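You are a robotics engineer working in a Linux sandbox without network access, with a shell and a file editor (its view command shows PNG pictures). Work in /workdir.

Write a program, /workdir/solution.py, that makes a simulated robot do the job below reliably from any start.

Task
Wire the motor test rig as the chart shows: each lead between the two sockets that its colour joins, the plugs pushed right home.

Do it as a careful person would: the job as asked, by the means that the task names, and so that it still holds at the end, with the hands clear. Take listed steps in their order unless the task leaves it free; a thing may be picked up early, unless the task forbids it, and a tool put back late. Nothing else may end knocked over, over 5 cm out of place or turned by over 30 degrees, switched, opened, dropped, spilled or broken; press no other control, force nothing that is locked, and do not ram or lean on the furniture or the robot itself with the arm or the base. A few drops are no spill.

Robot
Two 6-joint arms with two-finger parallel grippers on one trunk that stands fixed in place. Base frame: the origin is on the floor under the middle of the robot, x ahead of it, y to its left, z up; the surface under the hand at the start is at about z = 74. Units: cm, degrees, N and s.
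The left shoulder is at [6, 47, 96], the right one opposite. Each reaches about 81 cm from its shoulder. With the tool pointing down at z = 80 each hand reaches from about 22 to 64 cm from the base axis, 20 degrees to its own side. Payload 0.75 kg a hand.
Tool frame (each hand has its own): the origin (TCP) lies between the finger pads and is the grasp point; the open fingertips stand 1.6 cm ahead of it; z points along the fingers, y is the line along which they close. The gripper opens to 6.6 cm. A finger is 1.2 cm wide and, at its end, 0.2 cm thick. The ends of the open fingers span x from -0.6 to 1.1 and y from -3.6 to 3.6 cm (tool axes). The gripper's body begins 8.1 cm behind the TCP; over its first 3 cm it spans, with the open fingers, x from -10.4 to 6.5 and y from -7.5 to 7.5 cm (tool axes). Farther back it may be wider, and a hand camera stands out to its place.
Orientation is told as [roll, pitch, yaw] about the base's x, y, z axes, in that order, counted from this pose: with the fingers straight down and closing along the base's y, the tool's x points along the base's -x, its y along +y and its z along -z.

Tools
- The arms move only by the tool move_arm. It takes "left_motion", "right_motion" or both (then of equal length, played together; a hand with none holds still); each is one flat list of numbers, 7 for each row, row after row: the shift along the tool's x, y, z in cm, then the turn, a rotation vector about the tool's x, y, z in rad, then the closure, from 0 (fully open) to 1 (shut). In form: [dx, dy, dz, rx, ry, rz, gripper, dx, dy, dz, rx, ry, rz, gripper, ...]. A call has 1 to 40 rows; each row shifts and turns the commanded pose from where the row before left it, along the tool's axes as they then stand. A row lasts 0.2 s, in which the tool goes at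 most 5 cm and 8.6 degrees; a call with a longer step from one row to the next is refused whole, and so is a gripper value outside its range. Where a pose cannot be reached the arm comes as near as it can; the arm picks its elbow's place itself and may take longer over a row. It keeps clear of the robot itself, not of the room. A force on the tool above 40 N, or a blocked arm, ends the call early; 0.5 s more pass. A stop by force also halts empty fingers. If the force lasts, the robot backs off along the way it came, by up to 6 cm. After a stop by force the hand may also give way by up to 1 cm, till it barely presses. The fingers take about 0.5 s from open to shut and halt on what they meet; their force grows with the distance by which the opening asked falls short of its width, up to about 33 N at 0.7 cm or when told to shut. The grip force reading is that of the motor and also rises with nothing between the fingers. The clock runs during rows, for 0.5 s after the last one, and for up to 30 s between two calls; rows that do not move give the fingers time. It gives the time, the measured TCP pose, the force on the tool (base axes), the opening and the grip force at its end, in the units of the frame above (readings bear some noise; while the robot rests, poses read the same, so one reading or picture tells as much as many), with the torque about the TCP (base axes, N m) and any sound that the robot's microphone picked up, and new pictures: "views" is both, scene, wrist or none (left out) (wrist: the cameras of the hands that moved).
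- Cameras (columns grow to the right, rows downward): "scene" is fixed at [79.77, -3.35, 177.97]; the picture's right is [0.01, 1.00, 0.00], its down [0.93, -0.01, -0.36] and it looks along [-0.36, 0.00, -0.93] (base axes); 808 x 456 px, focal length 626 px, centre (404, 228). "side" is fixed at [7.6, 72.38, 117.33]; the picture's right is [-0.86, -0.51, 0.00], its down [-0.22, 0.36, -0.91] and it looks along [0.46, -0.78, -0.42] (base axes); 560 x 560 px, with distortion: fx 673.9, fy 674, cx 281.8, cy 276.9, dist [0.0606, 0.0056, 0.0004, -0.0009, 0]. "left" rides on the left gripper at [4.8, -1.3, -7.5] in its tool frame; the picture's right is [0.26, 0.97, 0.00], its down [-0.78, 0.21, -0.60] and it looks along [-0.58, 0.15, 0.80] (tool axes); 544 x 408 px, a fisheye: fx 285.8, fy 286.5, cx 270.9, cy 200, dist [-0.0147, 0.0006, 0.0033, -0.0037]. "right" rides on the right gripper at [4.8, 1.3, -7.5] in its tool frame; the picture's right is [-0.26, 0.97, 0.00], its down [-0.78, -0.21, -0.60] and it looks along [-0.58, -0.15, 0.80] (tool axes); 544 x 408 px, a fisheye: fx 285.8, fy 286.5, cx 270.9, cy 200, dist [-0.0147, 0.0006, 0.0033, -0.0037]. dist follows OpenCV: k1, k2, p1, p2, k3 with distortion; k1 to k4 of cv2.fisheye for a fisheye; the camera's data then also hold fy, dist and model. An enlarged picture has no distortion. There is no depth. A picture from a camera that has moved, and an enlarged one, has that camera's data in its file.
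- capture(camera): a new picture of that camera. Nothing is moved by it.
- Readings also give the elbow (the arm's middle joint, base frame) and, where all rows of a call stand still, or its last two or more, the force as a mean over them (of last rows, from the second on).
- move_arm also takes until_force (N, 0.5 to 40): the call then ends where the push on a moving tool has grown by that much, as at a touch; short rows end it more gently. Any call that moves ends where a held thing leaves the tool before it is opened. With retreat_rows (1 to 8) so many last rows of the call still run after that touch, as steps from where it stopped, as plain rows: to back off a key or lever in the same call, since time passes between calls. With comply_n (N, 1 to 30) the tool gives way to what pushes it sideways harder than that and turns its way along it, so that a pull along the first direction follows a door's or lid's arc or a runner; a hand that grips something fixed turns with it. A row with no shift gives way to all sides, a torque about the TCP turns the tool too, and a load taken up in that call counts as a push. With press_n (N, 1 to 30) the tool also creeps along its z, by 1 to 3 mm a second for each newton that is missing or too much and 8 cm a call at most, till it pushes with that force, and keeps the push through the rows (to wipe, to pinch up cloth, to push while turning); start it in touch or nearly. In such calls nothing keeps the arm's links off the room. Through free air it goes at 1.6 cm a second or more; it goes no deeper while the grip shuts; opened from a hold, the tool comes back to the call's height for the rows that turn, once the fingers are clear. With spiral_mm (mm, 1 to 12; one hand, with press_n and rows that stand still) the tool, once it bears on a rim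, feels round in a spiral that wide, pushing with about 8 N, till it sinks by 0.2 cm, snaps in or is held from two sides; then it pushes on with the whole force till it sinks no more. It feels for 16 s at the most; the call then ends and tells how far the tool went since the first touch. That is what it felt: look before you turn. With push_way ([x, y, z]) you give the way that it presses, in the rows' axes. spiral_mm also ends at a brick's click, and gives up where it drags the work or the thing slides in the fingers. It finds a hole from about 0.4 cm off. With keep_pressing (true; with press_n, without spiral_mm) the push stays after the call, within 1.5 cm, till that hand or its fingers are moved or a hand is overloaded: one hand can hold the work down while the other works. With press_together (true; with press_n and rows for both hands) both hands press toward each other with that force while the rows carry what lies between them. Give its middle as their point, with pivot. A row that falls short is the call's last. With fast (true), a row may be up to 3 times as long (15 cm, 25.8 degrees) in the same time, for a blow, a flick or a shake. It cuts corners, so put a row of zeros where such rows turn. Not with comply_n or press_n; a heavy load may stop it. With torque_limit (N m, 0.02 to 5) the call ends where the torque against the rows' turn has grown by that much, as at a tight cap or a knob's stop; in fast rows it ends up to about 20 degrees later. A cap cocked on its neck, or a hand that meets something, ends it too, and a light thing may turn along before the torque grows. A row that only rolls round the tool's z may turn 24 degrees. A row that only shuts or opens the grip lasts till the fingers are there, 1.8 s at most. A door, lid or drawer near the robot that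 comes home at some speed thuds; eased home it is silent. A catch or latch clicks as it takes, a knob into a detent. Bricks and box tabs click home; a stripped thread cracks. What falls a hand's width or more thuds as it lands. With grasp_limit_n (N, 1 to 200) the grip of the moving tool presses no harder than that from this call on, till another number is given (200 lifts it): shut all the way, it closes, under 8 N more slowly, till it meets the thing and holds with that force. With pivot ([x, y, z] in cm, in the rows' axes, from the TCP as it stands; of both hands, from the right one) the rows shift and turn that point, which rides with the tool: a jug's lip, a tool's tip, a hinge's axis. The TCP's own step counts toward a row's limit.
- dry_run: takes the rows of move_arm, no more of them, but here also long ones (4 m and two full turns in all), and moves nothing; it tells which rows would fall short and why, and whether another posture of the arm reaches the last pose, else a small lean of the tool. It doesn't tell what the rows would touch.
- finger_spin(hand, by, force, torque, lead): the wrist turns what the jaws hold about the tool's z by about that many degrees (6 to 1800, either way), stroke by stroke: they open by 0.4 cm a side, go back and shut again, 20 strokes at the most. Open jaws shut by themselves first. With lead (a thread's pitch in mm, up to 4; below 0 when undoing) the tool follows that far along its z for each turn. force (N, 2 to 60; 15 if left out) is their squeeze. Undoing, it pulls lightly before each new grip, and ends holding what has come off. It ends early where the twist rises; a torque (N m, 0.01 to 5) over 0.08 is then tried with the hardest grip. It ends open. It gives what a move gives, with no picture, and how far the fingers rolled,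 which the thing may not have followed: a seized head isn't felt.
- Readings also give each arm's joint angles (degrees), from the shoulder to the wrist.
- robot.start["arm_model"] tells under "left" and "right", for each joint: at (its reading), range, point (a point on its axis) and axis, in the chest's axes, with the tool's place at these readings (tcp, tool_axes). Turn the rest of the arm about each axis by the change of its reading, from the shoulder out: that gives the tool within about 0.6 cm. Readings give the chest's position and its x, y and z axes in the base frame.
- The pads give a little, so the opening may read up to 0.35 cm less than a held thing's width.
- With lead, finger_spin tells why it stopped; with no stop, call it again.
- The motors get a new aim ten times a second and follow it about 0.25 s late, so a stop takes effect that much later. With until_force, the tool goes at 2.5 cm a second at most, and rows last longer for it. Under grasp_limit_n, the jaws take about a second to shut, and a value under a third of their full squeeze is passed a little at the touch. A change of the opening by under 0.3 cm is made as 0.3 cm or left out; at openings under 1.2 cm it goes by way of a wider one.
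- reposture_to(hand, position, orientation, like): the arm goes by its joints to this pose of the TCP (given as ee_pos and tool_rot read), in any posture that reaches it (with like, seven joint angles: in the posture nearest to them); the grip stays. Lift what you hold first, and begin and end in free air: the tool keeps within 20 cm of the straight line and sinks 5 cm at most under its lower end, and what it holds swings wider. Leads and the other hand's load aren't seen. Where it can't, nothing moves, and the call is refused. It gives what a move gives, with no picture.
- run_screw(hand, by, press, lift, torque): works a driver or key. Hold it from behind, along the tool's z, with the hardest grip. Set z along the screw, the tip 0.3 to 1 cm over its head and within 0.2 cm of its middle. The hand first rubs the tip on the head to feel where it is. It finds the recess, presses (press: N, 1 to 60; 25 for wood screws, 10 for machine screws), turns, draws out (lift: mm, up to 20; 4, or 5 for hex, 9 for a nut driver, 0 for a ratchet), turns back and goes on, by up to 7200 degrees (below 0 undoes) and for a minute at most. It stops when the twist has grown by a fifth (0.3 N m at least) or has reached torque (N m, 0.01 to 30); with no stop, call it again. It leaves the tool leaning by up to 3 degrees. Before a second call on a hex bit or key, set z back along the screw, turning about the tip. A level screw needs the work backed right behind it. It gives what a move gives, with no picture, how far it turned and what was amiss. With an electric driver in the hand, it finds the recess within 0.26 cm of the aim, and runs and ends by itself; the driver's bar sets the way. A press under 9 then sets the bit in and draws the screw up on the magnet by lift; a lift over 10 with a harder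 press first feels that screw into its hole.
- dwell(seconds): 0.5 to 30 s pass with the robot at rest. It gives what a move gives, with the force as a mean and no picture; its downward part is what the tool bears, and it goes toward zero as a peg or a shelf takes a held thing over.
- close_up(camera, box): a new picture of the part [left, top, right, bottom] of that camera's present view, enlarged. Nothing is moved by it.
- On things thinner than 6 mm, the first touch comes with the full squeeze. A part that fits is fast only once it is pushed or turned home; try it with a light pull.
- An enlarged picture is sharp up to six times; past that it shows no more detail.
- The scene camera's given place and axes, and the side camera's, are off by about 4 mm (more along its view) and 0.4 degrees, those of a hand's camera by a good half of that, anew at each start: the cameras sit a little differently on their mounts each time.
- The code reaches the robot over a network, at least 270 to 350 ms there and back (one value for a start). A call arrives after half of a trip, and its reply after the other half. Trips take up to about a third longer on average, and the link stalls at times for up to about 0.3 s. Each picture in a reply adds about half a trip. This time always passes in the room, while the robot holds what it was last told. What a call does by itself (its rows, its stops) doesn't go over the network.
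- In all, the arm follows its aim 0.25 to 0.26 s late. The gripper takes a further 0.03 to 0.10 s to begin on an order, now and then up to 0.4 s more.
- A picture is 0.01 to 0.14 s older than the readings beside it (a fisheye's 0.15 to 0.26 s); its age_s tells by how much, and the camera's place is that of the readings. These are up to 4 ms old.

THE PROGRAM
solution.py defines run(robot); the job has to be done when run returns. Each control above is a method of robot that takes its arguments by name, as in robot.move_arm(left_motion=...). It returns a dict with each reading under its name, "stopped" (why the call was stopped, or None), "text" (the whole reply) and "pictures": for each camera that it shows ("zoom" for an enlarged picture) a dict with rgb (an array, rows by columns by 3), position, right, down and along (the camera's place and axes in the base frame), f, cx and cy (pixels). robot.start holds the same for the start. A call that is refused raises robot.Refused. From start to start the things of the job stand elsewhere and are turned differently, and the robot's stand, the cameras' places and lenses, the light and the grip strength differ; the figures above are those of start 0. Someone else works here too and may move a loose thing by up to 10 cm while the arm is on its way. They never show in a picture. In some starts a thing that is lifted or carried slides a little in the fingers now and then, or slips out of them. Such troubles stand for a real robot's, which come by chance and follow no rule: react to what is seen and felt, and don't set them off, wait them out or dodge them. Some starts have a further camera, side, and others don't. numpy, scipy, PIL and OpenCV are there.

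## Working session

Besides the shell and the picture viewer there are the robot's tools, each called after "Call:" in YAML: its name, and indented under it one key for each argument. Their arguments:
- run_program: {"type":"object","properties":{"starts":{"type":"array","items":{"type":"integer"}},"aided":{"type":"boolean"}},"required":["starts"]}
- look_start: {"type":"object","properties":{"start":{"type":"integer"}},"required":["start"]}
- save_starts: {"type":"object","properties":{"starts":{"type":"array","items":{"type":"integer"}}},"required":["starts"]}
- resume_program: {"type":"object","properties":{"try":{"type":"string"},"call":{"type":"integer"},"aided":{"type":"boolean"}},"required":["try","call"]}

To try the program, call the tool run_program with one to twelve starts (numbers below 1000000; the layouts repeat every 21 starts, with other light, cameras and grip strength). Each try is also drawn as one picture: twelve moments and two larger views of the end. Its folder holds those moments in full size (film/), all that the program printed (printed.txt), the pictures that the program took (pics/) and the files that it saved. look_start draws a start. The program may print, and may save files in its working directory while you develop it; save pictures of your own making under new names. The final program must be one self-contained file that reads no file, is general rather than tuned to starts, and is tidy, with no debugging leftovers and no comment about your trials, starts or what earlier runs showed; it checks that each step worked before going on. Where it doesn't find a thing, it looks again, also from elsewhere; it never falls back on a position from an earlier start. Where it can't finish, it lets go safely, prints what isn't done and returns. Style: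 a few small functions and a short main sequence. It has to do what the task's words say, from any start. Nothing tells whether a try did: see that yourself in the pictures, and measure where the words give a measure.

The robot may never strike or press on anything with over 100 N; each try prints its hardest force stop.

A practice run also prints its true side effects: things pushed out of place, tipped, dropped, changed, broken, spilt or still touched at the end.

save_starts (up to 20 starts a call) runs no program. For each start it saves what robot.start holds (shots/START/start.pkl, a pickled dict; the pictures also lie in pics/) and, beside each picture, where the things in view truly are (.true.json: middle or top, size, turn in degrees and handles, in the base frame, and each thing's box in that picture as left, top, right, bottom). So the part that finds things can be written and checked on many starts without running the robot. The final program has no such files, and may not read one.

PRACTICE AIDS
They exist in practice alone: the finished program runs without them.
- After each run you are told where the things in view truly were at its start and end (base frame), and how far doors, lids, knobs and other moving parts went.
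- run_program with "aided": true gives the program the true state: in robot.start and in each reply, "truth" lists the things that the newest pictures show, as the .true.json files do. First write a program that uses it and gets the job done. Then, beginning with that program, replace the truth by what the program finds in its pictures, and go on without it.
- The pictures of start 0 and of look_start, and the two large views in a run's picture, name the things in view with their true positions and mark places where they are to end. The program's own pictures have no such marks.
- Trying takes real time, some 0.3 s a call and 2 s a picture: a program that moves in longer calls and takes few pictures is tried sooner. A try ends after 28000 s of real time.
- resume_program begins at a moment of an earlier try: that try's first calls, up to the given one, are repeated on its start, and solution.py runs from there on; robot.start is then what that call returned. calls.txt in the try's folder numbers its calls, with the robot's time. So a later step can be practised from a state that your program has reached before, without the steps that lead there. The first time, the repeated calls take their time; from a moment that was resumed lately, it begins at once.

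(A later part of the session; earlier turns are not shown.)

```bash
cd /workdir && cat src/c_rig.py src/d_see.py
```

```text
# ---------------------------------------------------------------- the rig

# In the rig's frame: x away from its user, y to the left, z = 0 on the modules' tops.
# The sockets come in an order in which the plugs that are home leave the hand room for the next.
SOCKETS = {"SWITCH OUT": (-4.7, 5.8), "METER V": (4.7, -1.1), "METER A": (4.7, -4.9), "MOTOR +": (4.7, -9.1),
           "SPEED WIPER": (-4.7, -6.4), "MOTOR -": (4.7, -12.7), "SUPPLY -": (4.7, 7.9), "METER COM": (4.7, 2.7),
           "SPEED LOW": (-4.7, -2.4), "SPEED HIGH": (-4.7, -10.4), "SUPPLY +": (4.7, 11.9), "SWITCH IN": (-4.7, 10.2)}
RED_SOCKETS = ("SUPPLY +", "METER V", "METER A", "MOTOR +")
BOARD = (-7.1, 12.2, -15.1, 15.1)
MODULES = {(3.4, 11.6, 5.5, 14.2): (75, 110, 115), (3.4, 11.6, -6.9, 4.6): (215, 215, 200),
           (3.4, 11.6, -14.2, -7.7): (85, 85, 85), (-6.0, 1.5, 3.0, 12.9): (140, 140, 140),
           (-6.0, 1.5, -12.6, -0.2): (200, 190, 140)}  # with their colours
FITTINGS = {(-2.7, -0.7, 6.7, 9.3): DECK + .8, (-2.7, -0.7, -7.4, -5.4): DECK + 1.2,
            (6.8, 9.0, -13.7, -8.3): DECK + 2}  # rocker, knob and motor, with their heights
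SURROUNDINGS = {(-99, 99, -99, 99): TABLE, (-99, -28, -99, 99): 82, (14, 99, -33, 33): 90,
                (-99, 99, -99, -47): 78}  # table, stand, chart and trays


def drawn_face(x, y):
    """The rig's colours, seen from above."""
    face = np.full(x.shape + (3,), (110, 145, 165), np.uint8)
    face[inside(x, y, BOARD)] = 150, 120, 80
    for box, colour in MODULES.items():
        face[inside(x, y, box)] = colour
    for name, (sx, sy) in SOCKETS.items():
        r = np.hypot(x - sx, y - sy)
        face[r < .75] = (200, 70, 65) if name in RED_SOCKETS else 60
        face[r < .3] = 160
        face[r < .23] = 45
    return face


def search_rig(view):
    """The rig's rough pose, found by sliding its drawing over a top view."""
    x, y = grid(3, (6, 94, -44, 44))
    top, found = view.sample(view.rgb, np.dstack([x, y, 0 * x + DECK])), []
    for yaw in range(-45, 46, 3):
        u, v = np.tensordot(rot("Z", -yaw)[:2, :2], grid(9, (-17, 17, -17, 17)), 1)
        score = correlate(top, cv2.blur(drawn_face(u, v), (3, 3))[::3, ::3], inside(u, v, BOARD)[::3, ::3])
        at = best_of(score)
        found.append((score[at], pose(rot("Z", yaw), (x[at] + 17, y[at] + 17, DECK))))
    return max(found, key=first)


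def peak(score):
    """The best match's shift (columns, rows) from the map's middle, or None."""
    i, j = best_of(score)
    if score[i, j] < .6 or not (0 < i < len(score) - 1 and 0 < j < len(score) - 1):
        return None
    fine = [(a - c) / (2 * (a + c - 2 * b) - 1e-9) for a, b, c in (score[i, j - 1:j + 2], score[i - 1:i + 2, j])]
    return np.array([j, i]) + fine - len(score) // 2


class Rig:
    """The rig's pose T, the sightings of it that calibrate the arms, and how the work on it stands."""

    def __init__(self, T, arms):
        self.T, self.rough, self.arms, self.sightings = T, T, arms, []
        self.entered = {}  # for each socket with a pin in it: the arm that put it there, and the plug's pose at home
        self.plugged = {}  # for each socket with a plug right home: its colour
        self.snags = dict.fromkeys(SOCKETS, 0)  # how often a plug has stopped short of home
        self.tried, self.mishaps = [], []  # the tool's poses in the present attempt, and those that have failed

    def socket(self, name):
        return apply(self.T, (*SOCKETS[name], 0))

    def blocks(self):
        """Boxes with their tops' heights: those of the rig's body, and those of what stands on it."""
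        body = [(BOARD, TABLE + 1), *((box, DECK) for box in MODULES)]
        plugs = [(np.repeat(SOCKETS[name], 2) + (-.6, .6, -.6, .6), DECK + 5.5) for name in self.plugged]
        return body, [*FITTINGS.items(), *plugs]

    def ground(self, points):
        """The height of the table or of the rig under each point."""
        x, y, _ = np.moveaxis(apply(inv(self.T), points), -1, 0)
        return np.max([np.where(inside(x, y, box), top, TABLE) for box, top in self.blocks()[0]], 0)

    def edge_near(self, point):
        """How far a point lies outside the board, and the outward direction there."""
        gaps = beyond(*apply(inv(self.T), point)[:2], BOARD)
        return gaps.max(), self.T[:3, :2] @ ((-1, 0), (1, 0), (0, -1), (0, 1))[gaps.argmax()]

    def covers(self, view):
        """Where the rig's body shows in a view, and where the things on it do."""
        return [view.cover(apply(self.T, list(itertools.product(np.add(box[:2], (-.4, .4)), np.add(box[2:], (-.4, .4)),
                                                                (foot - DECK, top - DECK + .2)))) for box, top in blocks)
                for blocks, foot in zip(self.blocks(), (TABLE, DECK))]

    def match(self, view, reach):
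        """For each socket in view, its name and how well its drawing matches at each shift."""
        rgb = np.pad(cv2.GaussianBlur(view.rgb, (0, 0), .7), ((reach, reach), (reach, reach), (0, 0)), "edge")
        for name, (sx, sy) in SOCKETS.items():
            px = view.pixels(self.socket(name) + [(a, b, 0) for a in (-1, 1) for b in (-1, 1)])
            (u0, v0), (u1, v1) = np.floor(px.min(0)).astype(int), np.ceil(px.max(0)).astype(int)
            if min(u0, v0) < 0 or max(u1, v1) > min(view.rgb.shape[:2]) or v1 - v0 < 8:
                continue
            v, u = np.mgrid[3 * v0:3 * v1, 3 * u0:3 * u1] / 3
            x, y = view.on_plane(np.c_[u.ravel(), v.ravel()], self.T).T.reshape(2, *u.shape)
            patch = cv2.GaussianBlur(drawn_face(x, y), (0, 0), 2.5)[::3, ::3]
            window = rgb[v0:v1 + 2 * reach, u0:u1 + 2 * reach]
            yield name, correlate(window, patch, np.hypot(x - sx, y - sy)[::3, ::3] < 1.1)

    def sight(self, view, doubt):
        """Finds the sockets in a view whose pose is off by about doubt degrees; notes them if enough agree."""
        f, start, spread = view.K[0, 0], view.T, doubt * np.repeat([.01, .2], 3)
        maps = [score for _, score in self.match(view, int(f * np.radians(doubt)) + 5)]
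        if not maps:
            return False
        votes = sum(cv2.dilate(np.maximum(m, 0) ** 3, disc(5)) for m in maps)
        dv, du = np.array(best_of(cv2.GaussianBlur(votes, (0, 0), 3))) - len(votes) // 2
        x = np.array([dv / f, -du / f, 0, 0, 0, 0])
        for reach in (14, 5, 3):
            view.T = start @ twist(x)
            shifts = {name: peak(score) for name, score in self.match(view, reach)}
            names = np.array([name for name in shifts if shifts[name] is not None])
            if len(names) < 4:
                view.T = start
                return False
            points = np.array([self.socket(name) for name in names])
            px = view.pixels(points) + [shifts[name] for name in names]
            for width in (reach / 2, .6):
                x = least_squares(lambda x: np.r_[(view.pixels(points, start @ twist(x)) - px).ravel(), x / spread / 2],
                                  x, loss="cauchy", f_scale=width, x_scale=spread).x
        agree, view.T = norm(view.pixels(points, start @ twist(x)) - px, axis=1) < 1.5, start
        if agree.sum() >= 6:
            self.sightings.append((view, apply(inv(self.T), points[agree]), px[agree]))
        return agree.sum() >= 6

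    def calibrate(self):
        """Fits the rig's pose, the joints' offsets and the cameras' mounts; gives the typical miss in pixels."""
        spread = np.r_[.03, 1, 1, np.tile(np.r_[1.5, .7, .7, 3, 3, 3, [.003] * 3, [.2] * 3], 2)]

        def misfit(x):
            self.T = self.rough @ twist(np.r_[0, 0, x[:3], 0])
            for arm, part in zip(self.arms, x[3:].reshape(2, 12)):
                arm.offsets, arm.mount_error = part[:6].copy(), part[6:].copy()
            misses = [view.pixels(apply(self.T, points), view.arm.camera(view.q)) - px
                      for view, points, px in self.sightings]
            return np.r_[np.vstack(misses).ravel(), x / spread]

        x = least_squares(misfit, 0 * spread, x_scale=5 * spread, loss="soft_l1", f_scale=2, ftol=1e-5).x
        return np.median(np.abs(misfit(x)[:-len(x)]))


def survey(robot, arms):
    """Finds the rig and calibrates both arms on it."""
    for arm in arms:
        arm.offsets, arm.mount_error = np.zeros((2, 6))
        arm.park()
    score, T = search_rig(View(robot.capture(camera="scene")["pictures"]["scene"]))
    rig = Rig(T, arms)
    for arm in arms:
        good = 0
        for heading, lean in ((25, 20), (-10, 45), (-70, 45), (-60, 10), (-115, 10), (-35, 30), (0, 25), (-90, 30)):
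            if good < 5:
                good += rig.sight(arm.look_at(T[:3, 3], heading * arm.sign, lean, 18, WIDE), 7)
        arm.park()
        dbg(arm.side, good)
        if good < 3:
            raise Setback("the rig wasn't found")
    miss = rig.calibrate()
    dbg(score, miss, rig.T[:3, 3], arms[0].offsets, arms[0].mount_error, arms[1].offsets, arms[1].mount_error)
    if miss > 1:
        raise Setback("the pictures of the rig don't agree")
    return rig


# ---------------------------------------------------------------- leads in pictures

COLOURS = {"red": (.1, .5), "yellow": (0, .5), "green": (.05, .35), "blue": (.2, .42), "black": (.1, .55)}
SCALE = 8  # pixels per cm in top views


def ring(radius, z):
    angles = np.radians(np.arange(22.5, 360, 45))
    return np.c_[radius * np.cos(angles), radius * np.sin(angles), np.full(8, z)]


# A plug's frame lies where its pin leaves its body, with z along the pin and y across two flats.
BODY = np.vstack([ring(.48, 0), ring(.61, -.13), ring(.61, -2.67), ring(.48, -2.8)])
PIN = np.vstack([ring(.21, 0), ring(.21, 1.35), ring(.11, 1.56)])
TAIL = np.vstack([ring(.35, -2.8), ring(.22, -3.7)])
TIP, GRIPPED = np.array([0, 0, 1.55]), np.array([0, 0, -1.6])


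def plug_at(point, heading, pitch=0):
    """A plug with its gripped part at the point and its cord leaving toward the heading, upward by the pitch."""
    return pose(leaning(heading, pitch - 90), point) @ pose(p=-GRIPPED)


def bearings(axis):
    """The heading and the pitch of a plug whose pin points along the axis."""
    return np.degrees([np.arctan2(-axis[1], -axis[0]), np.arcsin(-axis[2])])


def stencil(u, v):
    """Weights that give a high sum on a thick bar with a cord at one end; u runs toward the cord."""
    parts = ((1, (-1.5, 1.1, 0, .45)), (-.7, (-1.5, 2.4, .7, 1.1)), (-.5, (-2.4, -1.75, 0, .5)),
             (.25, (1.4, 2.4, 0, .15)), (-.25, (1.45, 2.4, .45, .65)))
    return sum(weight * inside(u, abs(v), box, .01) / inside(u, abs(v), box, .01).sum() for weight, box in parts)


def tint(view, colour):
    """How strongly each pixel shows a lead's colour; COLOURS holds the values for 'not' and 'surely'."""
    r, g, b = cv2.split(np.float32(cv2.GaussianBlur(view.rgb, (0, 0), .8) / view.arm.table_colour * (55, 70, 82)))
    top = np.maximum(np.maximum(r, g), b)
    hues = {"red": r - np.maximum(g, b), "yellow": np.minimum(r, 1.1 * g) - b,
            "green": g - np.maximum(r, b), "blue": b - np.maximum(r, g)}
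    if colour in hues:
        return hues[colour] / (top + 3)
    return np.maximum(1 - top / 50, -.4) - 2 * np.maximum(np.max(list(hues.values()), 0) / (top + 3) - .25, 0)


def evidence(view, colour):
    low, high = COLOURS[colour]
    return np.clip((tint(view, colour) - low) / (high - low), 0, 1)


def maxima(score, points, apart, least, count):
    """The indices of the highest scores, best first, at points that lie so far apart."""
    score, found = score.copy(), []
    while len(found) < count and score.max() > least:
        found.append(best_of(score))
        score[norm(points - points[found[-1]], axis=2) < apart] = least
    return found


def wiring_in(view, rig):
    """The two sockets of each colour, from the dots on the chart (a plan of the rig), or None."""
    x, y = grid(SCALE, (0, 30, -40, 40))
    points = apply(rig.T @ pose(rot("Y", -65), (16, 0, TABLE - DECK)), np.dstack([x, y, 0 * x]))
    r, free = norm(grid(SCALE, (-2, 2.1, -2, 2.1)), axis=0), view.sample(np.float32(~hidden(view, .3)), points)
    core, rim, dots = r < .7, (r > 1.2) & (r < 1.8), []
    for colour in COLOURS:
        score = cv2.filter2D(view.sample(evidence(view, colour), points), -1, core / core.sum() - rim / rim.sum())
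        dots += [(x[at] + 1j * y[at]) for at in maxima(score * cv2.erode(free, disc(SCALE)), points, 3, .4, 2)]
    if len(dots) < 2 * len(COLOURS):
        return None
    dots, sockets = np.array(dots), np.array([complex(*xy) for xy in SOCKETS.values()])
    a, b = dots[list(best_of(abs(dots[:, None] - dots)))]
    plans = [p + (dots - a) * (q - p) / (b - a) for p, q in itertools.permutations(sockets, 2)]
    gaps = min((abs(plan[:, None] - sockets) for plan in plans if .5 < plan.std() / dots.std() < 1),
               key=lambda gaps: gaps.min(1).sum())
    names, terms = [list(SOCKETS)[i] for i in gaps.argmin(1)], np.c_[dots, dots.conj(), np.ones(len(dots))]
    misses = abs((terms @ np.linalg.pinv(terms) - np.eye(len(dots))) @ sockets[gaps.argmin(1)])
    dbg("chart", gaps.min(1).max(), misses.max())
    if misses.max() < 1 and len(set(names)) == len(names):
        return dict(zip(COLOURS, zip(names[::2], names[1::2])))


class Map:
    """A top view of a part of the table, put together from views: for each colour, where it shows."""

    def __init__(self, rig, views, area):
        x, y = grid(SCALE, area)
        self.points = np.dstack([x, y, rig.ground(np.dstack([x, y, 0 * x])) + .55])
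        self.on_rig, sharpness = self.points[..., 2] > TABLE + 1, []
        for view in views:
            body, things = rig.covers(view)
            seen, past_rig = (view.sample(np.float32(~mask), self.points) > .99 for mask in (hidden(view, .2) | things, body))
            sharpness.append((seen & (past_rig | self.on_rig)) * view.K[0, 0] / norm(self.points - view.T[:3, 3], axis=2) ** 2)
        self.views, self.seen, self.source = views, np.max(sharpness, 0) > 0, np.argmax(sharpness, 0)

    def shows(self, colour):
        return self.seen * np.choose(self.source, [v.sample(evidence(v, colour), self.points) for v in self.views])

    def plugs(self, colour):
        """(Score, pose) of the likeliest lying plugs of a colour."""
        shown, headings, square = np.float32(self.shows(colour)), np.arange(0, 360, 15), grid(SCALE, (-3.5, 3.6) * 2)
        scores = [cv2.filter2D(shown, -1, stencil(*np.tensordot(rot("Z", -h)[:2, :2], square, 1))) for h in headings]
        score, heading = np.max(scores, 0) - .3 * self.on_rig, headings[np.argmax(scores, 0)]
        return [(score[at], plug_at(self.points[at], heading[at])) for at in maxima(score, self.points, 3, .2, 8)]

    def crowding(self, point):
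        """How much of the rig or of any lead there is at a point."""
        near = np.exp(-norm(self.points[..., :2] - point[:2], axis=2) ** 2 / .5) + 1e-12
        return np.average(self.on_rig + sum(map(self.shows, COLOURS)), weights=near)

    def cords(self, colours, socket):
        """The points round and just over a socket, counted from it, at which both hands' cameras show a cord."""
        x, y = grid(5, (-2.4, 2.5) * 2)
        offsets = np.vstack([np.dstack([x, y, 0 * x + z]) for z in np.arange(.15, 3, .3)])
        agreed = np.zeros(offsets.shape[:2], bool)
        for colour in colours:
            shown = {view.arm: 0 for view in self.views}
            for view in self.views:
                cm = view.K[0, 0] / norm(socket - view.T[:3, 3])
                thin = cv2.morphologyEx(np.maximum(tint(view, colour), 0), cv2.MORPH_TOPHAT, disc(.4 * cm))
                shown[view.arm] = np.maximum(shown[view.arm], view.sample(cv2.dilate(thin, disc(.1 * cm)), socket + offsets))
            agreed |= np.minimum(*shown.values()) > .2
        return offsets[agreed]

    def stands(self, colour, socket):
        """How much of a plug of this colour shows above a socket."""
        across, height = grid(5, (-.4, .5, 1.6, 2.9))[..., None]
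        return max(view.sample(evidence(view, colour), socket + height * UP
                               + across * unit(np.cross(UP, socket - view.T[:3, 3]))).mean() for view in self.views)


def search_plug(views, colour, plug, reach):
    """The score and the pose of the plug that fits the views best, within reach (x, y, z, heading, pitch) of a guess."""
    u, v = grid(4, (-2.25, 2.3, -1, 1.1)) * np.array([1, .9])[:, None, None]
    u, v, weights = (a[stencil(u, v) != 0] for a in (u, v, stencil(u, v)))
    shown = [cv2.GaussianBlur(np.where(hidden(view, 0), .3, evidence(view, colour)), (0, 0), 4) for view in views]
    guess, chance = np.r_[apply(plug, GRIPPED), bearings(plug[:3, 2])], np.random.default_rng(0)
    x = chance.uniform(-1, 1, (20000, 5)) * reach
    for step in (1, .7, .5, .3, .2, .1):
        centres, cords = guess[:3] + x[:, :3], rot("ZY", (guess[3:] + x[:, 3:]) * (1, -1))[..., 0]
        score = -.03 * norm(x[:, :2], axis=1)
        for view, image in zip(views, shown):
            sides = unit(np.cross(cords, centres - view.T[:3, 3]))
            points = centres[:, None] + u[:, None] * cords[:, None] + v[:, None] * sides[:, None]
            score += view.sample(image, points) @ weights / len(views)
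        best = x[np.argsort(-score)[:60]]
        x = np.clip(np.repeat(best, 50, 0) + step * chance.normal(0, (.3, .3, .5, 12, 15), (3000, 5)), -reach, reach)
    return score.max(), plug_at(guess[:3] + best[0, :3], *guess[3:] + best[0, 3:])


def triangulate(views, plugs):
    """The point and the axis on which a plug's poses, each fitted in one view, agree."""
    points = [apply(plug, GRIPPED) for plug in plugs]
    rays = [unit(point - view.T[:3, 3]) for view, point in zip(views, points)]
    across = [np.eye(3) - np.outer(ray, ray) for ray in rays]
    planes = [unit(np.cross(ray, plug[:3, 2])) for ray, plug in zip(rays, plugs)]
    axis = np.linalg.solve(sum(np.outer(n, n) for n in planes) + .003 * np.eye(3), sum(plug[:3, 2] for plug in plugs))
    return np.linalg.solve(sum(across), sum(a @ point for a, point in zip(across, points))), unit(axis)


def outline(view, T, parts):
    """Points on the outline of a plug's parts, in its frame, and the outward directions there, in the picture."""
    points, normals = [], []
    for part in parts:
        px = view.pixels(apply(T, part))
        hull = cv2.convexHull(np.float32(px), returnPoints=False)[:, 0]
        a, b = hull, np.roll(hull, -1)
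        lengths = np.cumsum(np.r_[0, norm(px[b] - px[a], axis=1)])
        side, share = np.divmod(np.interp(np.arange(0, lengths[-1], 3), lengths, range(len(lengths))), 1)
        a, b = a[side.astype(int)], b[side.astype(int)]
        edge, out = part[a] + share[:, None] * (part[b] - part[a]), unit(px[b] - px[a])[:, ::-1] * (1, -1)
        others = view.cover(apply(T, other) for other in (BODY, PIN, TAIL) if other is not part)
        bare = view.sample(np.float32(others), apply(T, edge)[None])[0] == 0
        points, normals = [*points, *edge[bare]], [*normals, *out[bare]]
    return np.array(points), np.array(normals)


def fit_plug(view, colour, guess, spread, tilts=(0,)):
    """The share of a plug's outline that fits the picture, and its pose, sought near the guess and near its tilts.

    The spread tells how far it may turn about and shift along its own axes."""
    hue, free = tint(view, colour)[..., None], np.float32(~hidden(view, .05))
    rgb = cv2.GaussianBlur(np.sqrt(np.float32(view.rgb)), (0, 0), .8) / 10
    pixel = norm(guess[:3, 3] - view.T[:3, 3]) / view.K[0, 0]
    spread = np.r_[np.radians(spread[:3]), spread[3:]]

    def fit(tilt, along):
        def placed(x):
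            return guess @ pose(rot("Y", tilt), GRIPPED) @ twist(x) @ pose(p=-GRIPPED)

        x = spread * (0, 0, 0, 0, 0, along)
        for image, reach in ((hue, .4), (hue, .25), (rgb, .15), (rgb, .08), (rgb, .04)):
            points, normals = outline(view, placed(x), [BODY] if image is hue else [BODY, PIN, TAIL])
            steps = np.arange(-int(reach / pixel) - 3, int(reach / pixel) + 4)
            across = np.float32(view.pixels(apply(placed(x), points))[:, None] + steps[:, None] * normals[:, None])
            values, clear = (np.atleast_3d(cv2.remap(a, across, None, cv2.INTER_LINEAR)) for a in (image, free))
            drops = (values[:, :-4] + values[:, 1:-3] - values[:, 3:-1] - values[:, 4:]) * (clear[:, :-4] * clear[:, 4:] > .99)
            drops = drops[..., 0] if image is hue else norm(drops, axis=2)
            in_view = clear[:, len(steps) // 2 - 3, 0] * clear[:, len(steps) // 2 + 3, 0] > .99
            found, edge = in_view & (drops.max(1) > .15), across[np.arange(len(points)), drops.argmax(1) + 2]

            def misses(x):
                return ((view.pixels(apply(placed(x), points)) - edge) * normals).sum(1)[found] * pixel

            x = least_squares(lambda x: np.r_[np.tanh(misses(x) / (reach / 3 + pixel)) / 2, x / spread], x,
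                              x_scale=spread, ftol=1e-4).x
        axis = unit(np.subtract(*view.pixels(apply(placed(x), [TIP, GRIPPED]))))
        weights = 1 + 3 * (normals @ axis) ** 2  # it is the ends that tell a tilt toward the camera
        match = np.exp(-(misses(x) / max(.03, 1.8 * pixel)) ** 2) @ weights[found] / (weights[in_view].sum() + 5)
        share = (np.abs(misses(x)) < max(.025, 1.5 * pixel)).sum() / (in_view.sum() + 5)
        return match - .003 * abs(tilt) - .005 * norm(x / spread) ** 2, share, placed(x)

    return max(itertools.starmap(fit, itertools.product(tilts, (0, -1.2, 1.2))), key=first)[1:]


def way_to_socket(rig, view, name, point):
    """The share of a socket's rings that shows, and the shift to its middle from where a point shows on the rig."""
    x, y = grid(50, (-1.6, 1.61) * 2)
    points = apply(rig.T, np.dstack([x + SOCKETS[name][0], y + SOCKETS[name][1], 0 * x]))
    top = view.sample(cv2.GaussianBlur(np.sqrt(np.float32(view.rgb)), (0, 0), 1), points)
    slopes = cv2.Sobel(top, -1, 0, 1) + 1j * cv2.Sobel(top, -1, 1, 0)
    edges = (slopes ** 2).sum(2)  # with twice their angle, so that it is all one which side is the brighter
    edges /= abs(edges) + 2
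    z = (x + 1j * y)[36:-36, 36:-36]
    rings = sum(np.exp(-((abs(z) - radius) / .03) ** 2) for radius in (.75, .3, .23)) * np.exp(-2j * np.angle(z))
    score = (cv2.filter2D(edges.real, -1, rings.real) - cv2.filter2D(edges.imag, -1, rings.imag)) / abs(rings).sum()
    at = best_of(score * (np.hypot(x, y) < .8))
    return score[at], points[at] - apply(rig.T, (*view.on_plane(view.pixels([point]), rig.T)[0], 0))
```

```bash
cd /workdir && cat src/e_plan.py
```

```text
# ---------------------------------------------------------------- choosing poses

PINCH = np.array([.3, 0, 1.2])  # where a plug's axis passes between the fingers
AJAR = 2.2  # the opening with which the fingers go round a plug
ROOMY, BLOCKED = .45, -3  # the merits of a pose that is good enough and of one that can't be taken
TETHER = 31  # how far a plug is taken from its lead's other plug


def hold(tilt=50, flip=0, roll=0):
    """A held plug's pose in the tool's frame; by default, the hold in which it is plugged in."""
    return pose(rot("ZXY", [roll, flip, -tilt]).T, PINCH) @ pose(p=-GRIPPED)


TILTS = (80, 65, 95, 50, 110, 125, 140)
PLAIN_HOLDS = [hold(tilt) for tilt in TILTS]  # those from which the hand can turn about the plug to the default
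HOLDS = [hold(tilt, flip, roll) for roll in (0, -18, 18, -33, 33) for flip in (0, 180) for tilt in TILTS]
CORD_HOLDS = [held @ pose(p=2.6 * UP) for held in HOLDS]
SIGHT = [(4.8, -1.3, -7.5), (4.8, 1.3, -7.5), (2.8, 0, -1.5)]  # through which the camera sees the held plug
HAND, SHUT_HAND = (np.vstack([np.linspace(a, b, int(norm(b - a)) + 2)
                              for part in parts for a, b in itertools.combinations(np.array(part, float), 2)])
                   for parts in ((*jaws(AJAR), *PALM, SIGHT), (*jaws(0), *PALM)))


def backed(tool, by):
    return tool @ pose(p=(0, 0, -by))


def room_for(rig, tool, hand):
    """How far the hand is clear of the table and of what stands on it; the fingertips need less room than the rest."""
    x, y, z = apply(inv(rig.T) @ tool, hand).T
    share, room = np.clip((1.6 - hand[:, 2]) / 6, 0, 1), 1.5
    for box, top in itertools.chain(*rig.blocks(), SURROUNDINGS.items()):
        may_touch = top < apply(tool, PINCH)[2] - .25
        above = (z + DECK - top + .5 * (1 - share) * may_touch) / (.15 + .85 * share)
        room = min(room, np.maximum(beyond(x, y, box).max(0) / (.3 + .7 * share), above).min())
    return room


def merit(rig, arm, tool, hand=HAND):
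    """The hand's room at a pose, unless the joints' ease there is less; marked down where such a pose has failed."""
    ease = min(arm.ease(T) for T in (tool, backed(tool, 4), shifted(tool, 8 * UP))) / 10
    if ease <= 0:
        return BLOCKED + ease
    failures = sum(norm((T - tool)[:3] * (4, 4, 4, .5)) < 1 for T in rig.mishaps)
    return min(room_for(rig, tool, hand), ease) + ease / 100 - .4 * failures


def seats(rig, name):
    """The poses in which a plug may stand in a socket."""
    return [pose(leaning(heading, 0), rig.socket(name)) for heading in range(-110, 111, 10)]


def best_grasp(rig, arms, plugs, holds):
    """The merit of the best way for a hand to be on one of these plugs, and its arm, plug and hold."""
    return max(((merit(rig, arm, plug @ inv(held)), arm, plug, held)
                for arm, plug, held in itertools.product(arms, plugs, holds)), key=first)


def spots(rig, scene, colour, plug):
    """Bare places on the table for a lying plug, as costs, points and headings, the cheapest first.

    A spot is cheap if it is near, and if the cord comes to it without a sharp turn or a pull."""
    clutter = np.max([scene.shows(other) > .5 for other in COLOURS if other != colour], 0) | ~scene.seen | scene.on_rig
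    room = cv2.distanceTransform(np.uint8(~clutter), cv2.DIST_L2, 3)[::3 * SCALE, ::3 * SCALE].ravel() / SCALE
    places = scene.points[::3 * SCALE, ::3 * SCALE].reshape(-1, 3)
    anchors = [rig.socket(name) for name in rig.plugged if rig.plugged[name] == colour]
    source, found = anchors[0] if anchors else apply(plug, (0, 0, -15)), []
    for (place, space), heading in itertools.product(zip(places, room), range(-180, 180, 15)):
        way = (source - place)[:2]
        turn = abs((np.degrees(np.arctan2(way[1], way[0])) - heading + 180) % 360 - 180)
        if space > 1.5 and place[0] > 26 and not (anchors and norm(way) + turn / 20 > TETHER):
            cost = norm(place - plug[:3, 3]) / 20 + turn / 45 + max(4 - space, 0) / 2 + abs(20 - norm(way)) / 6
            found.append((cost, place, heading))
    return sorted(found, key=first)


def best_spot(rig, places, arm, holds, rating):
    """The spot at which an arm had best set a plug down, and the hold for that; the rating tells how good
    a spot is for the step after."""
    best = np.inf, None, None
    for cost, place, heading in places:
        if cost > best[0] or not holds:
            break
        spot = plug_at(place, heading)
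        room, _, _, held = best_grasp(rig, [arm], [shifted(spot, .4 * UP)], holds)
        if room > ROOMY:
            best = min(best, (cost + 4 * max(1 - rating(spot), 0), spot, held), key=first)
    return best[1:]


def good_holds(rig, arm, plug, holds, least):
    """Of the holds with which an arm can take a plug, the best and those that are nearly as good."""
    merits = [merit(rig, arm, plug @ inv(held)) for held in holds]
    return [held for held, room in zip(holds, merits) if room > max(least, min(max(merits), .7) - .1)]


def way_to_rake(rig, scene, plug):
    """The arm and the hold with which to drag a plug sideways, away from what it lies against, and where to."""
    point = apply(plug, GRIPPED)
    gap, outward = rig.edge_near(point)
    way = max(plug[:3, 1], -plug[:3, 1], key=lambda way: (
        scene.crowding(point - 1.4 * way) - scene.crowding(point + 1.4 * way) + way @ outward / max(gap, 1) ** 2))
    _, arm, _, held = best_grasp(rig, rig.arms, [shifted(plug, UP + .5 * way)], HOLDS)
    return arm, held, shifted(plug, 2.5 * way)


def on_tips(R, point):
    """The tool's pose with these axes and its fingertips at the point."""
    return pose(R, point) @ pose(p=-np.mean(FINGERTIP, 0) * (1, 0, 1))


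def way_to_brush(rig, socket, cord, tried):
    """The arm, its first pose and its stroke with which to push a cord off a socket: a long one, square to the cord."""
    options, steps = [], np.arange(0, 6, .5)
    for angle, arm, heading, lean in itertools.product(range(0, 360, 30), rig.arms, range(-90, 91, 30), (0, 25)):
        way = rot("Z", angle)[:, 0]
        behind = min(cord @ way) - .7
        point = socket + np.clip(behind, -2, 0) * way
        start = on_tips(leaning(heading, lean), point)
        clear = itertools.takewhile(lambda step: merit(rig, arm, shifted(start, step * way), SHUT_HAND) > .8, steps)
        length, repeats = max(clear, default=0), sum(max(way @ unit(stroke), 0) ** 2 for stroke in tried)
        if length > 2 and rig.ground(point) == DECK:
            options.append((behind + .4 * length - repeats - lean / 100, arm, start, length * way))
    return max(options, key=first)[1:] if options else None


def next_move(rig, scene, colour, name, plug):
    """What to do with a loose plug, the arm and the hold for that, and the spot to bring it to."""
    def by_merit(arms, holds):
        return sorted(arms, key=lambda arm: -best_grasp(rig, [arm], [plug], holds)[0])

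    def for_turning(spot):
        return merit(rig, arm, spot @ inv(hold()))

    def for_users(spot):
        return min(best_grasp(rig, users, [spot @ pose(rot("X", turn))], PLAIN_HOLDS[:3])[0] for turn in (0, -40, 40))

    point = apply(plug, GRIPPED)
    gap, outward = rig.edge_near(point)
    can_rake = gap > -1.5 and point[2] < TABLE + 2.5 and outward @ rig.T[:3, 0] < .5
    if can_rake and sum(norm(apply(T, PINCH) - point) < 1.5 for T in rig.mishaps) % 3 == 2:
        return "rake", *way_to_rake(rig, scene, plug)
    rooms = {arm: best_grasp(rig, [arm], seats(rig, name), [hold()])[0] for arm in rig.arms}
    users = [arm for arm in rig.arms if rooms[arm] >= min(max(rooms.values()), .7)]
    room, arm, _, held = best_grasp(rig, users, [plug], [hold()])
    if room > ROOMY:
        return "take", arm, held, None
    places = spots(rig, scene, colour, plug)
    for arm in by_merit(users, PLAIN_HOLDS):
        spot, held = best_spot(rig, places, arm, good_holds(rig, arm, plug, PLAIN_HOLDS, ROOMY), for_turning)
        if spot is not None and for_turning(spot) > ROOMY:
            return "turn", arm, held, spot
    for holds, least in ((HOLDS, .2), (HOLDS + CORD_HOLDS, BLOCKED)):
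        for arm in by_merit(rig.arms, holds):
            spot, held = best_spot(rig, places, arm, good_holds(rig, arm, plug, holds, least), for_users)
            if spot is not None:
                return "lay out", arm, held, spot
        if can_rake and gap < 4:
            return "rake", *way_to_rake(rig, scene, plug)
    raise Setback("no hand can get at the plug")
```

```bash
cd /workdir && cat src/f_job.py
```

```text
# ---------------------------------------------------------------- finding plugs

# How far a plug may be from where it is expected: reaches for search_plug, and spreads for fit_plug.
ANYHOW, CLOSE = np.array([3.5, 3.5, 2, 180, 45]), np.array([1.5, 1.5, .01, 35, .1])
LOOSE, LYING = np.array([15, 8, 15, .3, .3, .3]), np.array([15, 2, 10, .1, .4, .4])
IN_HAND, UPRIGHT = np.array([2, 7, 1.5, .25, .1, .6]), np.array([2, 2, 5, .15, .15, .4])


def overlook(rig):
    """Parks both hands and maps the table with their cameras."""
    views = []
    for arm in rig.arms:
        arm.park()
    for arm in rig.arms:
        views += [arm.look(box) for box in HALVES]
        x, y = grid(1, (28, 60, -45, 45))
        table = np.dstack([x, y, 0 * x + TABLE])
        arm.table_colour = np.median(np.vstack([
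            view.sample(view.rgb, table)[view.sample(np.float32(~hidden(view, .3) & ~rig.covers(view)[0]), table) > .99]
            for view in views[-2:]]), 0)
    return Map(rig, views, (21, 68, rig.T[1, 3] - 45, rig.T[1, 3] + 55))


def read_chart(rig):
    for across, arm in itertools.product((0, -9, 9), rig.arms):
        wiring = wiring_in(arm.look_at(apply(rig.T, (24, across, 7)), -20 * arm.sign, 62, 38, (100, 0, 444, 240)), rig)
        arm.park()
        if wiring:
            return wiring
    raise Setback("the chart couldn't be read")


def call_up(rig, arm):
    """Clears the way for an arm."""
    for other in rig.arms:
        if other is not arm:
            other.park()


def inspect(rig, colour, point):
    """The pose of a loose plug near a point, from three pictures; its cord may have raised it."""
    point, views = np.r_[point[:2], rig.ground(point) + 1.5], []
    over = max((pose(leaning(heading, lean), (*point[:2], HIGH + 1)) @ pose(p=(back, 0, 0))
                for heading in (-45, 0, 45) for lean in (0, 15, 30) for back in (3, 7)),
               key=lambda T: min(max(arm.ease(T) for arm in rig.arms), 12))
    arm = max(rig.arms, key=lambda arm: arm.ease(over) + 5 * (arm.tool[2, 3] < HIGH))
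    call_up(rig, arm)
    arm.open_to(6.6)
    for shift in ((2, 5, 0), (2, -5, 0), (-5, 0, 0)):
        arm.travel(over @ pose(p=shift), 2)
        views.append(arm.zoom_on(point, 12))
    score, plug = search_plug(views, colour, plug_at(point, 0, 30), ANYHOW)
    fits = [(*fit_plug(view, colour, plug, LOOSE), view) for view in views]
    dbg("inspect", score, np.array([f[0] for f in fits]), apply(plug, GRIPPED), bearings(plug[:3, 2]), _truth(apply(plug, GRIPPED) - 2 * UP))
    fits = [fit for fit in fits if fit[0] > .35]
    if score > .6 and len(fits) > 1:
        _, poses, views = zip(*fits)
        point, axis = triangulate(views, poses)
    elif score > .85:
        point, axis = apply(plug, GRIPPED), plug[:3, 2]
    else:
        return None
    heading, pitch = bearings(axis)
    dbg("  crossed", point, heading, pitch)
    return plug_at((*point[:2], max(point[2], TABLE + .5)), heading, pitch * (pitch > 8 or point[2] > TABLE + .8))


def loose_plug(rig, scene, colour):
    """The pose of a plug that isn't home yet; of two, the one nearer to the rig, which the other would drag against it."""
    found = [(score, apply(plug, GRIPPED)) for score, plug in scene.plugs(colour)]
    dbg("plugs", colour, *[f"{s:.2f}{np.round(p, 1)}" for s, p in found[:3]])
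    count = 2 - list(rig.plugged.values()).count(colour)
    likely = [point for score, point in found[:count] if score > min(found[0][0] - .25, .7)]
    others = [point for _, point in found[len(likely):]]
    for point in sorted(likely, key=lambda point: rig.edge_near(point)[0]) + [T[:3, 3] for T in rig.mishaps[-1:]] + others:
        plug = inspect(rig, colour, point)
        if plug is not None and all(norm(plug[:3, 3] - rig.socket(name)) > 1.2 for name in rig.plugged):
            return plug
    raise Setback("no plug is in sight")


def find_near(arm, colour, plug):
    """The pose of a plug that is expected just ahead of the open fingers."""
    view = arm.look(NEAR)
    score, T = search_plug([view], colour, plug, CLOSE)
    share, T = fit_plug(view, colour, T, LYING)
    dbg("near", score, share, T[:3, 3], (inv(plug) @ T)[:3, 3], np.degrees(rotvec(inv(plug) @ T)))
    if share < .35 and score < .8:
        raise Setback("the plug isn't where it seemed to be")
    return plug_at(apply(T, GRIPPED), bearings(T[:3, 2])[0], bearings(plug[:3, 2])[1])


def find_held(arm, colour):
    """Notes the pose of the plug in the hand; tells whether it showed well enough for that."""
    if arm.width < .85:
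        raise Setback("the plug slipped out")
    share, plug = fit_plug(arm.look(HELD), colour, arm.plug, IN_HAND, (0, -10, 10, 20, 30))
    dbg("held", share, arm.width, (inv(arm.tool @ hold()) @ plug)[:3, 3], np.degrees(rotvec(inv(arm.tool @ hold()) @ plug)), _truth(plug[:3, 3] - 2 * UP))
    if share > .5:
        arm.held = inv(arm.tool) @ plug
    return share > .5


def is_home(rig, arm, colour, name, least):
    """Whether the plug that stands in a socket, between the open fingers, shows no gap under it; and at least
    so much of its outline."""
    view, home = arm.look(HELD), rig.entered[name][1]
    share, plug = fit_plug(view, colour, shifted(home, .2 * UP), UPRIGHT)
    ray, off = plug[:3, 3] - view.T[:3, 3], plug[:3, 3] - home[:3, 3]
    gap = off[2] - ray[2] * (off[:2] @ ray[:2]) / (ray[:2] @ ray[:2]) / 2
    shown, way = way_to_socket(rig, view, name, plug[:3, 3])
    dbg("gap", name.replace(" ", "_"), colour, share, shown, home[:3, 3], off, home[:3, :3].T @ way, gap, _truth(home[:3, 3]))
    return share > least and (gap < .22 and way @ home[:3, 0] < .17 if shown > .27 else gap < .13)


# ---------------------------------------------------------------- getting hold of a plug

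def pick(rig, arm, colour, plug, deeper):
    """Closes the fingers on a plug; with their tips down on the ground, if that is at most so much deeper."""
    arm.open_to(AJAR + .8)
    arm.travel(backed(plug @ inv(arm.held), 4))
    arm.settle(shifted(plug @ inv(arm.held), 1.5 * UP), .3, PINCH)
    plug = find_near(arm, colour, plug)
    tool = plug @ inv(arm.held)
    tips = apply(tool, np.vstack(jaws(AJAR, [FINGERTIP])))
    arm.open_to(AJAR)
    arm.settle(shifted(tool, .5 * UP), .2, PINCH)
    if min(tips[:, 2] - rig.ground(tips)) < deeper:
        arm.press_down()
    else:
        arm.settle(backed(tool, -.25), .2, PINCH)
    arm.open_to(0, 4)
    arm.relax()
    dbg("grip", arm.width, (inv(plug) @ arm.plug)[:3, 3], _truth(plug[:3, 3] - 2 * UP))


def put_tips(arm, tool):
    """Sets the tips of the shut fingers down, from a pose just over the ground."""
    arm.open_to(0)
    arm.travel(backed(tool, 3))
    arm.settle(tool, .2, PINCH)
    arm.press_down(2)


def rake(rig, arm, plug, spot):
    """Drags a plug toward a spot with the fingertips."""
    point, way = apply(plug, GRIPPED), unit((spot - plug)[:3, 3])
    put_tips(arm, on_tips((plug @ inv(arm.held))[:3, :3], point - .6 * way + UP))
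    arm.drag(shifted(arm.aim, 5 * way), 2)
    dbg("raked", apply(arm.tool, (.4, 0, 1.6)) - point, _truth(point - 2 * UP))
    arm.aim = arm.reading
    arm.nudge(5 * UP)


def set_down(rig, arm, spot):
    """Lowers the held plug onto a spot; gives the pose in which it lies."""
    rig.tried.append(spot @ inv(arm.held))
    arm.travel(shifted(rig.tried[-1], 3 * UP))
    arm.settle(shifted(rig.tried[-1], UP), .5, PINCH)
    arm.press_down()
    arm.relax()
    return plug_at((*apply(arm.plug, GRIPPED)[:2], spot[2, 3]), bearings(arm.plug[:3, 2])[0])


def turn_grip(arm, plug):
    """Turns the hand about a plug that has been set down, into the default hold, with the lightest of grips."""
    arm.squeeze(3)
    arm.held = hold()
    arm.head_for(shifted(plug @ inv(arm.held), .3 * UP))
    arm.press_down()
    dbg("turned", arm.width, (inv(plug) @ arm.plug)[:3, 3], np.degrees(rotvec(inv(plug) @ arm.plug)), _truth(plug[:3, 3] - 2 * UP))
    arm.regrip()
    dbg("regrip", arm.width, _truth(plug[:3, 3] - 2 * UP))
    arm.relax()


def let_go(arm):
    arm.open_to(AJAR + .3, 2)
    arm.draw_back(5)


def fetch(rig, scene, colour, name):
    """Gets a plug into the default hold, by way of spots on the table where need be; gives the arm that has it."""
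    plug = loose_plug(rig, scene, colour)
    for _ in range(3):
        move, arm, held, spot = next_move(rig, scene, colour, name, plug)
        dbg("MOVE", name, arm.side, _pl(plug), Rotation.from_matrix(held[:3, :3].T).as_euler("ZXY", True).round(), round(merit(rig, arm, plug @ inv(held)), 2), _pl(spot), move)
        call_up(rig, arm)
        arm.held, rig.tried, keeps = held, [plug @ inv(held)], move in ("take", "turn")
        if move == "rake":
            rig.mishaps += rig.tried
            rake(rig, arm, plug, spot)
        else:
            pick(rig, arm, colour, plug, .5 if keeps else 1.5)
            if not (.9 if keeps else .1) < arm.width < 1.3:
                raise Setback("the fingers didn't close on the plug alone")
            if move != "take":
                spot = set_down(rig, arm, spot)
            if move == "turn":
                turn_grip(arm, spot)
            if keeps:
                return arm
            let_go(arm)
        rig.tried, plug = [], inspect(rig, colour, apply(spot, GRIPPED))
        if plug is None:
            break
    raise Setback("the plug didn't stay where it was put")


# ---------------------------------------------------------------- plugging in

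def uncover(rig, scene, colour, name):
    """Brushes cords off a socket, where they would be caught under the plug; gives the scene after that."""
    laid, socket, tried = set(rig.plugged.values()) - {colour, "black"}, rig.socket(name), []
    for _ in range(3):
        cord = scene.cords(laid, socket)
        gaps = norm(cord[:, :2], axis=1)
        dbg("cord", name, len(gaps) and gaps.min(), len(gaps) and cord[gaps < gaps.min() + .3].mean(0))
        plan = (gaps < 1.2).sum() > 2 and way_to_brush(rig, socket, cord[gaps < 1.8], tried)
        if not plan:
            break
        arm, start, stroke = plan
        put_tips(arm, shifted(start, .6 * UP))
        arm.relax()
        arm.play(arm.line(shifted(arm.aim, stroke + .2 * UP), .5))
        dbg("brushed", arm.side, start[:3, 3] - socket, stroke, arm.tool[:3, 3] - start[:3, 3])
        arm.aim = arm.reading
        arm.nudge(6 * UP - .5 * unit(stroke))
        scene, tried = overlook(rig), [*tried, stroke]
    return scene


def depth(arm, home):
    return home[2, 3] - apply(arm.plug, TIP)[2]


def over(arm, home, shift):
    """The tool's pose in which the held plug's tip is just over the rig, so far from its socket.

    Pressed down, it will stray outward; so it is held a little inward."""
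    inward = unit((arm.shoulder - home[:3, 3]) * (1, 1, 0))
    return shifted(home, shift + .12 * inward + .3 * UP) @ pose(p=-TIP) @ inv(arm.held)


def hover(arm, tool, within):
    """Comes to a pose from above, as it will go on. To make up for a badly turned plug, the hand would lie too low."""
    if np.degrees(norm(rotvec(inv(hold()) @ arm.held))) > 20:
        raise Setback("the plug has turned in the fingers")
    arm.head_for(shifted(tool, 1.2 * UP), 1)
    arm.settle(tool, within, apply(arm.held, TIP))


def shove(arm, forces, enough):
    """Pushes ever harder on a plug in its socket, rocking it, till it snaps in or the hand has gone far enough."""
    arm.snaps = 0
    for step, force in enumerate(forces):
        if arm.snaps or enough():
            break
        arm.bear(rot("Z", 135 * step) @ (5 * (step > 2), 0, force))
        dbg("  bear", force, apply(arm.plug, TIP), arm.force, arm.snaps > 0, _truth(arm.plug[:3, 3] - UP))
    arm.relax()


def come_aside(rig, arm, name, home):
    """Lowers the plug off to one side of its socket. From there its body will push away a cord that crosses over."""
    sides = [over(arm, home, rot("Z", angle + 110 * rig.snags[name]) @ (3, 0, 1.2)) for angle in range(0, 360, 20)]
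    side = max(sides, key=lambda tool: min(merit(rig, arm, tool), ROOMY))
    dbg("side", (side @ arm.held)[:3, 3] - home[:3, 3], merit(rig, arm, side))
    arm.head_for(shifted(side, 7 * UP), 1)
    hover(arm, side, .4)


def touch_down(rig, arm, colour, name, home):
    """Sets the pin down beside the socket, where the picture shows how far off it is. Gives the plug's pose
    at home as the arm reads it, and the doubt about that in mm."""
    shifts = [rot("Z", angle) @ (.7, 0, 0) for angle in range(0, 360, 30)]
    besides = [over(arm, home, shift) for shift in shifts if rig.ground(home[:3, 3] + 3 * shift) == DECK]
    hover(arm, max(besides, key=lambda tool: merit(rig, arm, shifted(tool, -.85 * UP))), .25)
    arm.press_down()
    find_held(arm, colour)
    tip = apply(arm.plug, TIP)
    shown, way = way_to_socket(rig, arm.view, name, tip)
    dbg("way", shown, home[:3, :3].T @ way, home[:3, :3].T @ (tip + way - rig.socket(name)), _truth(tip))
    arm.relax()
    arm.nudge(2 * UP)
    if abs(tip[2] - DECK) > .35:
        return home, 6
    return (pose(home[:3, :3], tip + way), 3) if shown > .3 else (shifted(home, (tip[2] - DECK) * UP), 6)


def ease_in(arm, home):
    """Pushes the pin on into its socket. Where it wedges in the mouth, the plug is tilted to and fro about its tip."""
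    tip = arm.held @ pose(p=TIP)
    side = np.sign((apply(arm.plug, TIP) - home[:3, 3]) @ home[:3, 0])
    for turn in (10 * side, -18 * side, 0):
        shove(arm, (14, 20), lambda: not .45 < depth(arm, home) < 1.7)
        if not (turn and .45 < depth(arm, home) < .8):
            break
        arm.drag(arm.aim @ tip @ pose(rot("Y", turn)) @ inv(tip), 5)
        dbg("tilted", turn, apply(arm.plug, TIP) - home[:3, 3], arm.force, _truth(home[:3, 3]))


def enter(rig, arm, colour, name, home, doubt):
    """Lets the pin feel its way into the socket; tells whether it is in, else lifts it off again."""
    hover(arm, over(arm, home, 0), .1)
    arm.press_down(6, spiral_mm=doubt)
    dbg("spiral", apply(arm.plug, TIP) - home[:3, 3], arm.force, _truth(home[:3, 3]))
    ease_in(arm, home)
    if depth(arm, home) < .45:
        arm.nudge(4 * UP)
        return False
    sure = norm((apply(arm.plug, TIP) - home[:3, 3])[:2]) < .35 or (find_held(arm, colour) and arm.plug[2, 2] < -.97)
    rig.entered[name] = arm, pose(home[:3, :3], (*apply(arm.plug, (0, 0, 1))[:2], home[2, 3]))
    if sure and depth(arm, home) > .7:
        return True
    arm.nudge(4 * UP)
    del rig.entered[name]
    raise Setback("the pin didn't go in straight")


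def insert(rig, arm, colour, name):
    """Carries the plug that has been picked up to its socket and gets the pin in."""
    arm.nudge(5 * UP)
    seen = find_held(arm, colour)
    seat = best_grasp(rig, [arm], seats(rig, name), [arm.held])[2]
    rig.tried.append(seat @ inv(arm.held))
    dbg("seat", name, merit(rig, arm, rig.tried[-1]), np.degrees(np.arctan2(-seat[1, 0], -seat[0, 0])))
    arm.travel(shifted(rig.tried[-1], 8 * UP), 2)
    for _ in range(3):
        if not (find_held(arm, colour) or seen):
            raise Setback("the plug lies askew in the fingers")
        if rig.snags[name]:
            come_aside(rig, arm, name, seat)
        if enter(rig, arm, colour, name, *touch_down(rig, arm, colour, name, seat)):
            return
    raise Setback("the pin didn't find the socket")


def push_home(rig, colour, name):
    """Pushes the plug that stands in a socket right home; one that stops short, as on a cord, is pulled out again.

    It is taken anew for each push: let go, it rights itself, and tilted it would jam."""
    arm, home = rig.entered[name]
    arm.held = hold()
    for pushes in range(4):
        arm.open_to(AJAR, 3)
        arm.settle(shifted(home, .45 * UP) @ inv(arm.held), .15, PINCH)
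        if pushes and is_home(rig, arm, colour, name, .45 if pushes < 2 else .25):
            return
        arm.open_to(0, 4)
        dbg("regrasp", 0, arm.width, apply(arm.plug, TIP) - home[:3, 3], _truth(home[:3, 3]))
        if arm.width < .5:
            del rig.entered[name]
        if not .9 < arm.width < 1.3:
            raise Setback("the plug couldn't be taken in its socket")
        if pushes < 3:
            shove(arm, (14, 21, 26, 29, 31, 33)[:4 + 2 * pushes], lambda: depth(arm, home) > 1.7)
    shove(arm, (-10, -16, -21, -25, -28, -28, -28), lambda: depth(arm, home) < -.2)
    dbg("PULLED", depth(arm, home), arm.width, _truth(home[:3, 3]))
    if depth(arm, home) < .3 and arm.width > .85:
        del rig.entered[name]
        rig.snags[name] += 1
    raise Setback("the plug stops short of home")


def plug_in(rig, scene, colour, name):
    if name in rig.entered:
        arm, home = rig.entered[name]
        dbg("STANDING", name)
        arm.open_to(AJAR + .8)
        arm.travel(backed(shifted(home, UP) @ inv(hold()), 4))
        arm.settle(backed(shifted(home, UP) @ inv(hold()), 2), .3, PINCH)
    else:
        arm = fetch(rig, uncover(rig, scene, colour, name), colour, name)
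        insert(rig, arm, colour, name)
    push_home(rig, colour, name)
    rig.plugged[name] = colour
    dbg("DONE", name, _truth(rig.socket(name)))
    let_go(arm)


def give_up(rig, scene, colour, name):
    """Frees the hands after a setback. A plug is left in its socket or on the table, not in the air or on the rig."""
    for arm in rig.arms:
        if arm.grip < 1:
            continue
        arm.relax()
        if name not in rig.entered and arm.width > .2 and apply(arm.tool, PINCH)[2] > TABLE + 3:
            spot = best_spot(rig, spots(rig, scene, colour, arm.plug), arm, [arm.held], lambda _: 1)[0]
            if spot is not None:
                arm.draw_back(5)
                with contextlib.suppress(Setback):
                    set_down(rig, arm, spot)
        let_go(arm)


# ---------------------------------------------------------------- the job

def retried(step, *arguments):
    for _ in range(2):
        with contextlib.suppress(Setback):
            return step(*arguments)
    return step(*arguments)


def wire(rig, wiring):
    """Fills the sockets, lead by lead; one that resists is put off."""
    rank = list(SOCKETS).index
    leads = sorted(wiring, key=lambda colour: min(map(rank, wiring[colour])))
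    colours = {name: colour for colour in leads for name in sorted(wiring[colour], key=rank)}
    setbacks = dict.fromkeys(colours, 0)
    while True:
        scene = retried(overlook, rig)
        for name in list(rig.entered):
            if scene.stands(colours[name], rig.socket(name)) < .45:
                dbg("GONE", name, scene.stands(colours[name], rig.socket(name)))
                del rig.entered[name]
                rig.plugged.pop(name, None)
        left = [name for name in colours if name not in rig.plugged]
        if not left:
            return
        name = min(left, key=lambda name: setbacks[name] // 4)
        if setbacks[name] >= 12:
            raise Setback("no plug is home in " + ", ".join(left))
        try:
            rig.tried = []
            plug_in(rig, scene, colours[name], name)
        except Setback as setback:
            dbg("SETBACK", setback)
            setbacks[name] += 1
            rig.mishaps += rig.tried[-1:]
            give_up(rig, scene, colours[name], name)


def run(robot):
    arms = [Arm(robot, side) for side in ("left", "right")]
    try:
        rig = retried(survey, robot, arms)
        retried(overlook, rig)
        wire(rig, retried(read_chart, rig))
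        print("All five leads are plugged in as the chart shows.")
    except Setback as setback:
        print("The wiring isn't finished:", setback)
        for arm in arms:
            with contextlib.suppress(Setback):
                arm.park()
```

```bash
cd /workdir && mkdir -p old && rm -rf old/src_036 && cp -r src old/src_036 && python3 sm.py runs/035_* 2>/dev/null | head -150 | cut -c1-170 | head -5; ls runs | tail -3; sed -n 1,30p sm.py
```

```text
runs/035_start42
035_start54
035_start56
035_start59
import sys,re
short={"the plug lies awkwardly":'awk',"the plug isn't where":'notthere',"the fingers didn't":'nogrip',"the plug slipped":'slip',"the plug didn't snap":'nosnap',"no hand":'nohand',"the arm fell":'short',"no plug":'noplug',"the plug didn't stay":'gone',"the pin didn":"nohole","the plug fell":'fell'}
for run in sys.argv[1:]:
    print(run); line=''; 
    for l in open(f'runs/{run}/notes.txt'):
        w=l.replace('[',' ').replace(']',' ').split()
        if len(w)<2: continue
        k=w[1]
        if k=='MOVE': line+=f"{w[0]}{w[4][0].upper()}"+{'take':'d','turn':'t','out':'l','rake':'k','True':'t','False':'l'}[w[-1]]
        elif k=='landed': line+='.' if w[2]=='False' else ('v' if float(w[5])>.2 else 'x')
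        elif k=='way': line+='?' if float(w[2])<.3 else '.'
        elif k=='spiral': line+='v' if float(w[4])<-.5 else 'x'
        elif k=='PULLED': line+=' PULL '
        elif k=='GONE': line+=' GONE:'+w[2]+w[3]+' '
        elif k=='side': line+='s'
        elif k=='cord': line+=' c'+w[4]
        elif k=='brushed': line+='B'
        elif k=='tilted': line+='T'
        elif k=='BIAS': line+=' b'+w[2]
        elif k=='wrung': line+='w'
        elif k=='dragged': line+='~'
        elif k=='gap': line+='('+w[-2]+')' if 'T[' in l else '('+w[-2]+')'
        elif k=='STOP': line+='#'
        elif k=='bear': line+='-' if 'True' not in l else '!'
        elif k=='wig': line+='' if line[-1]=='W' else 'W'
        elif k=='regrasp': line+='RS'[int(w[2])]
        elif k=='STANDING': line+=' '+w[0]+'stand'
        elif k=='inspect': line+=' i'
        elif k=='SETBACK':
            t=l.split('SETBACK ')[1].strip(); line+=f"<{w[0]} "+next((v for a,v in short.items() if t.startswith(a)),re.sub(r'stopped in row \d+ \(\w+ hand\): ','',t)[:22])+'>'
```

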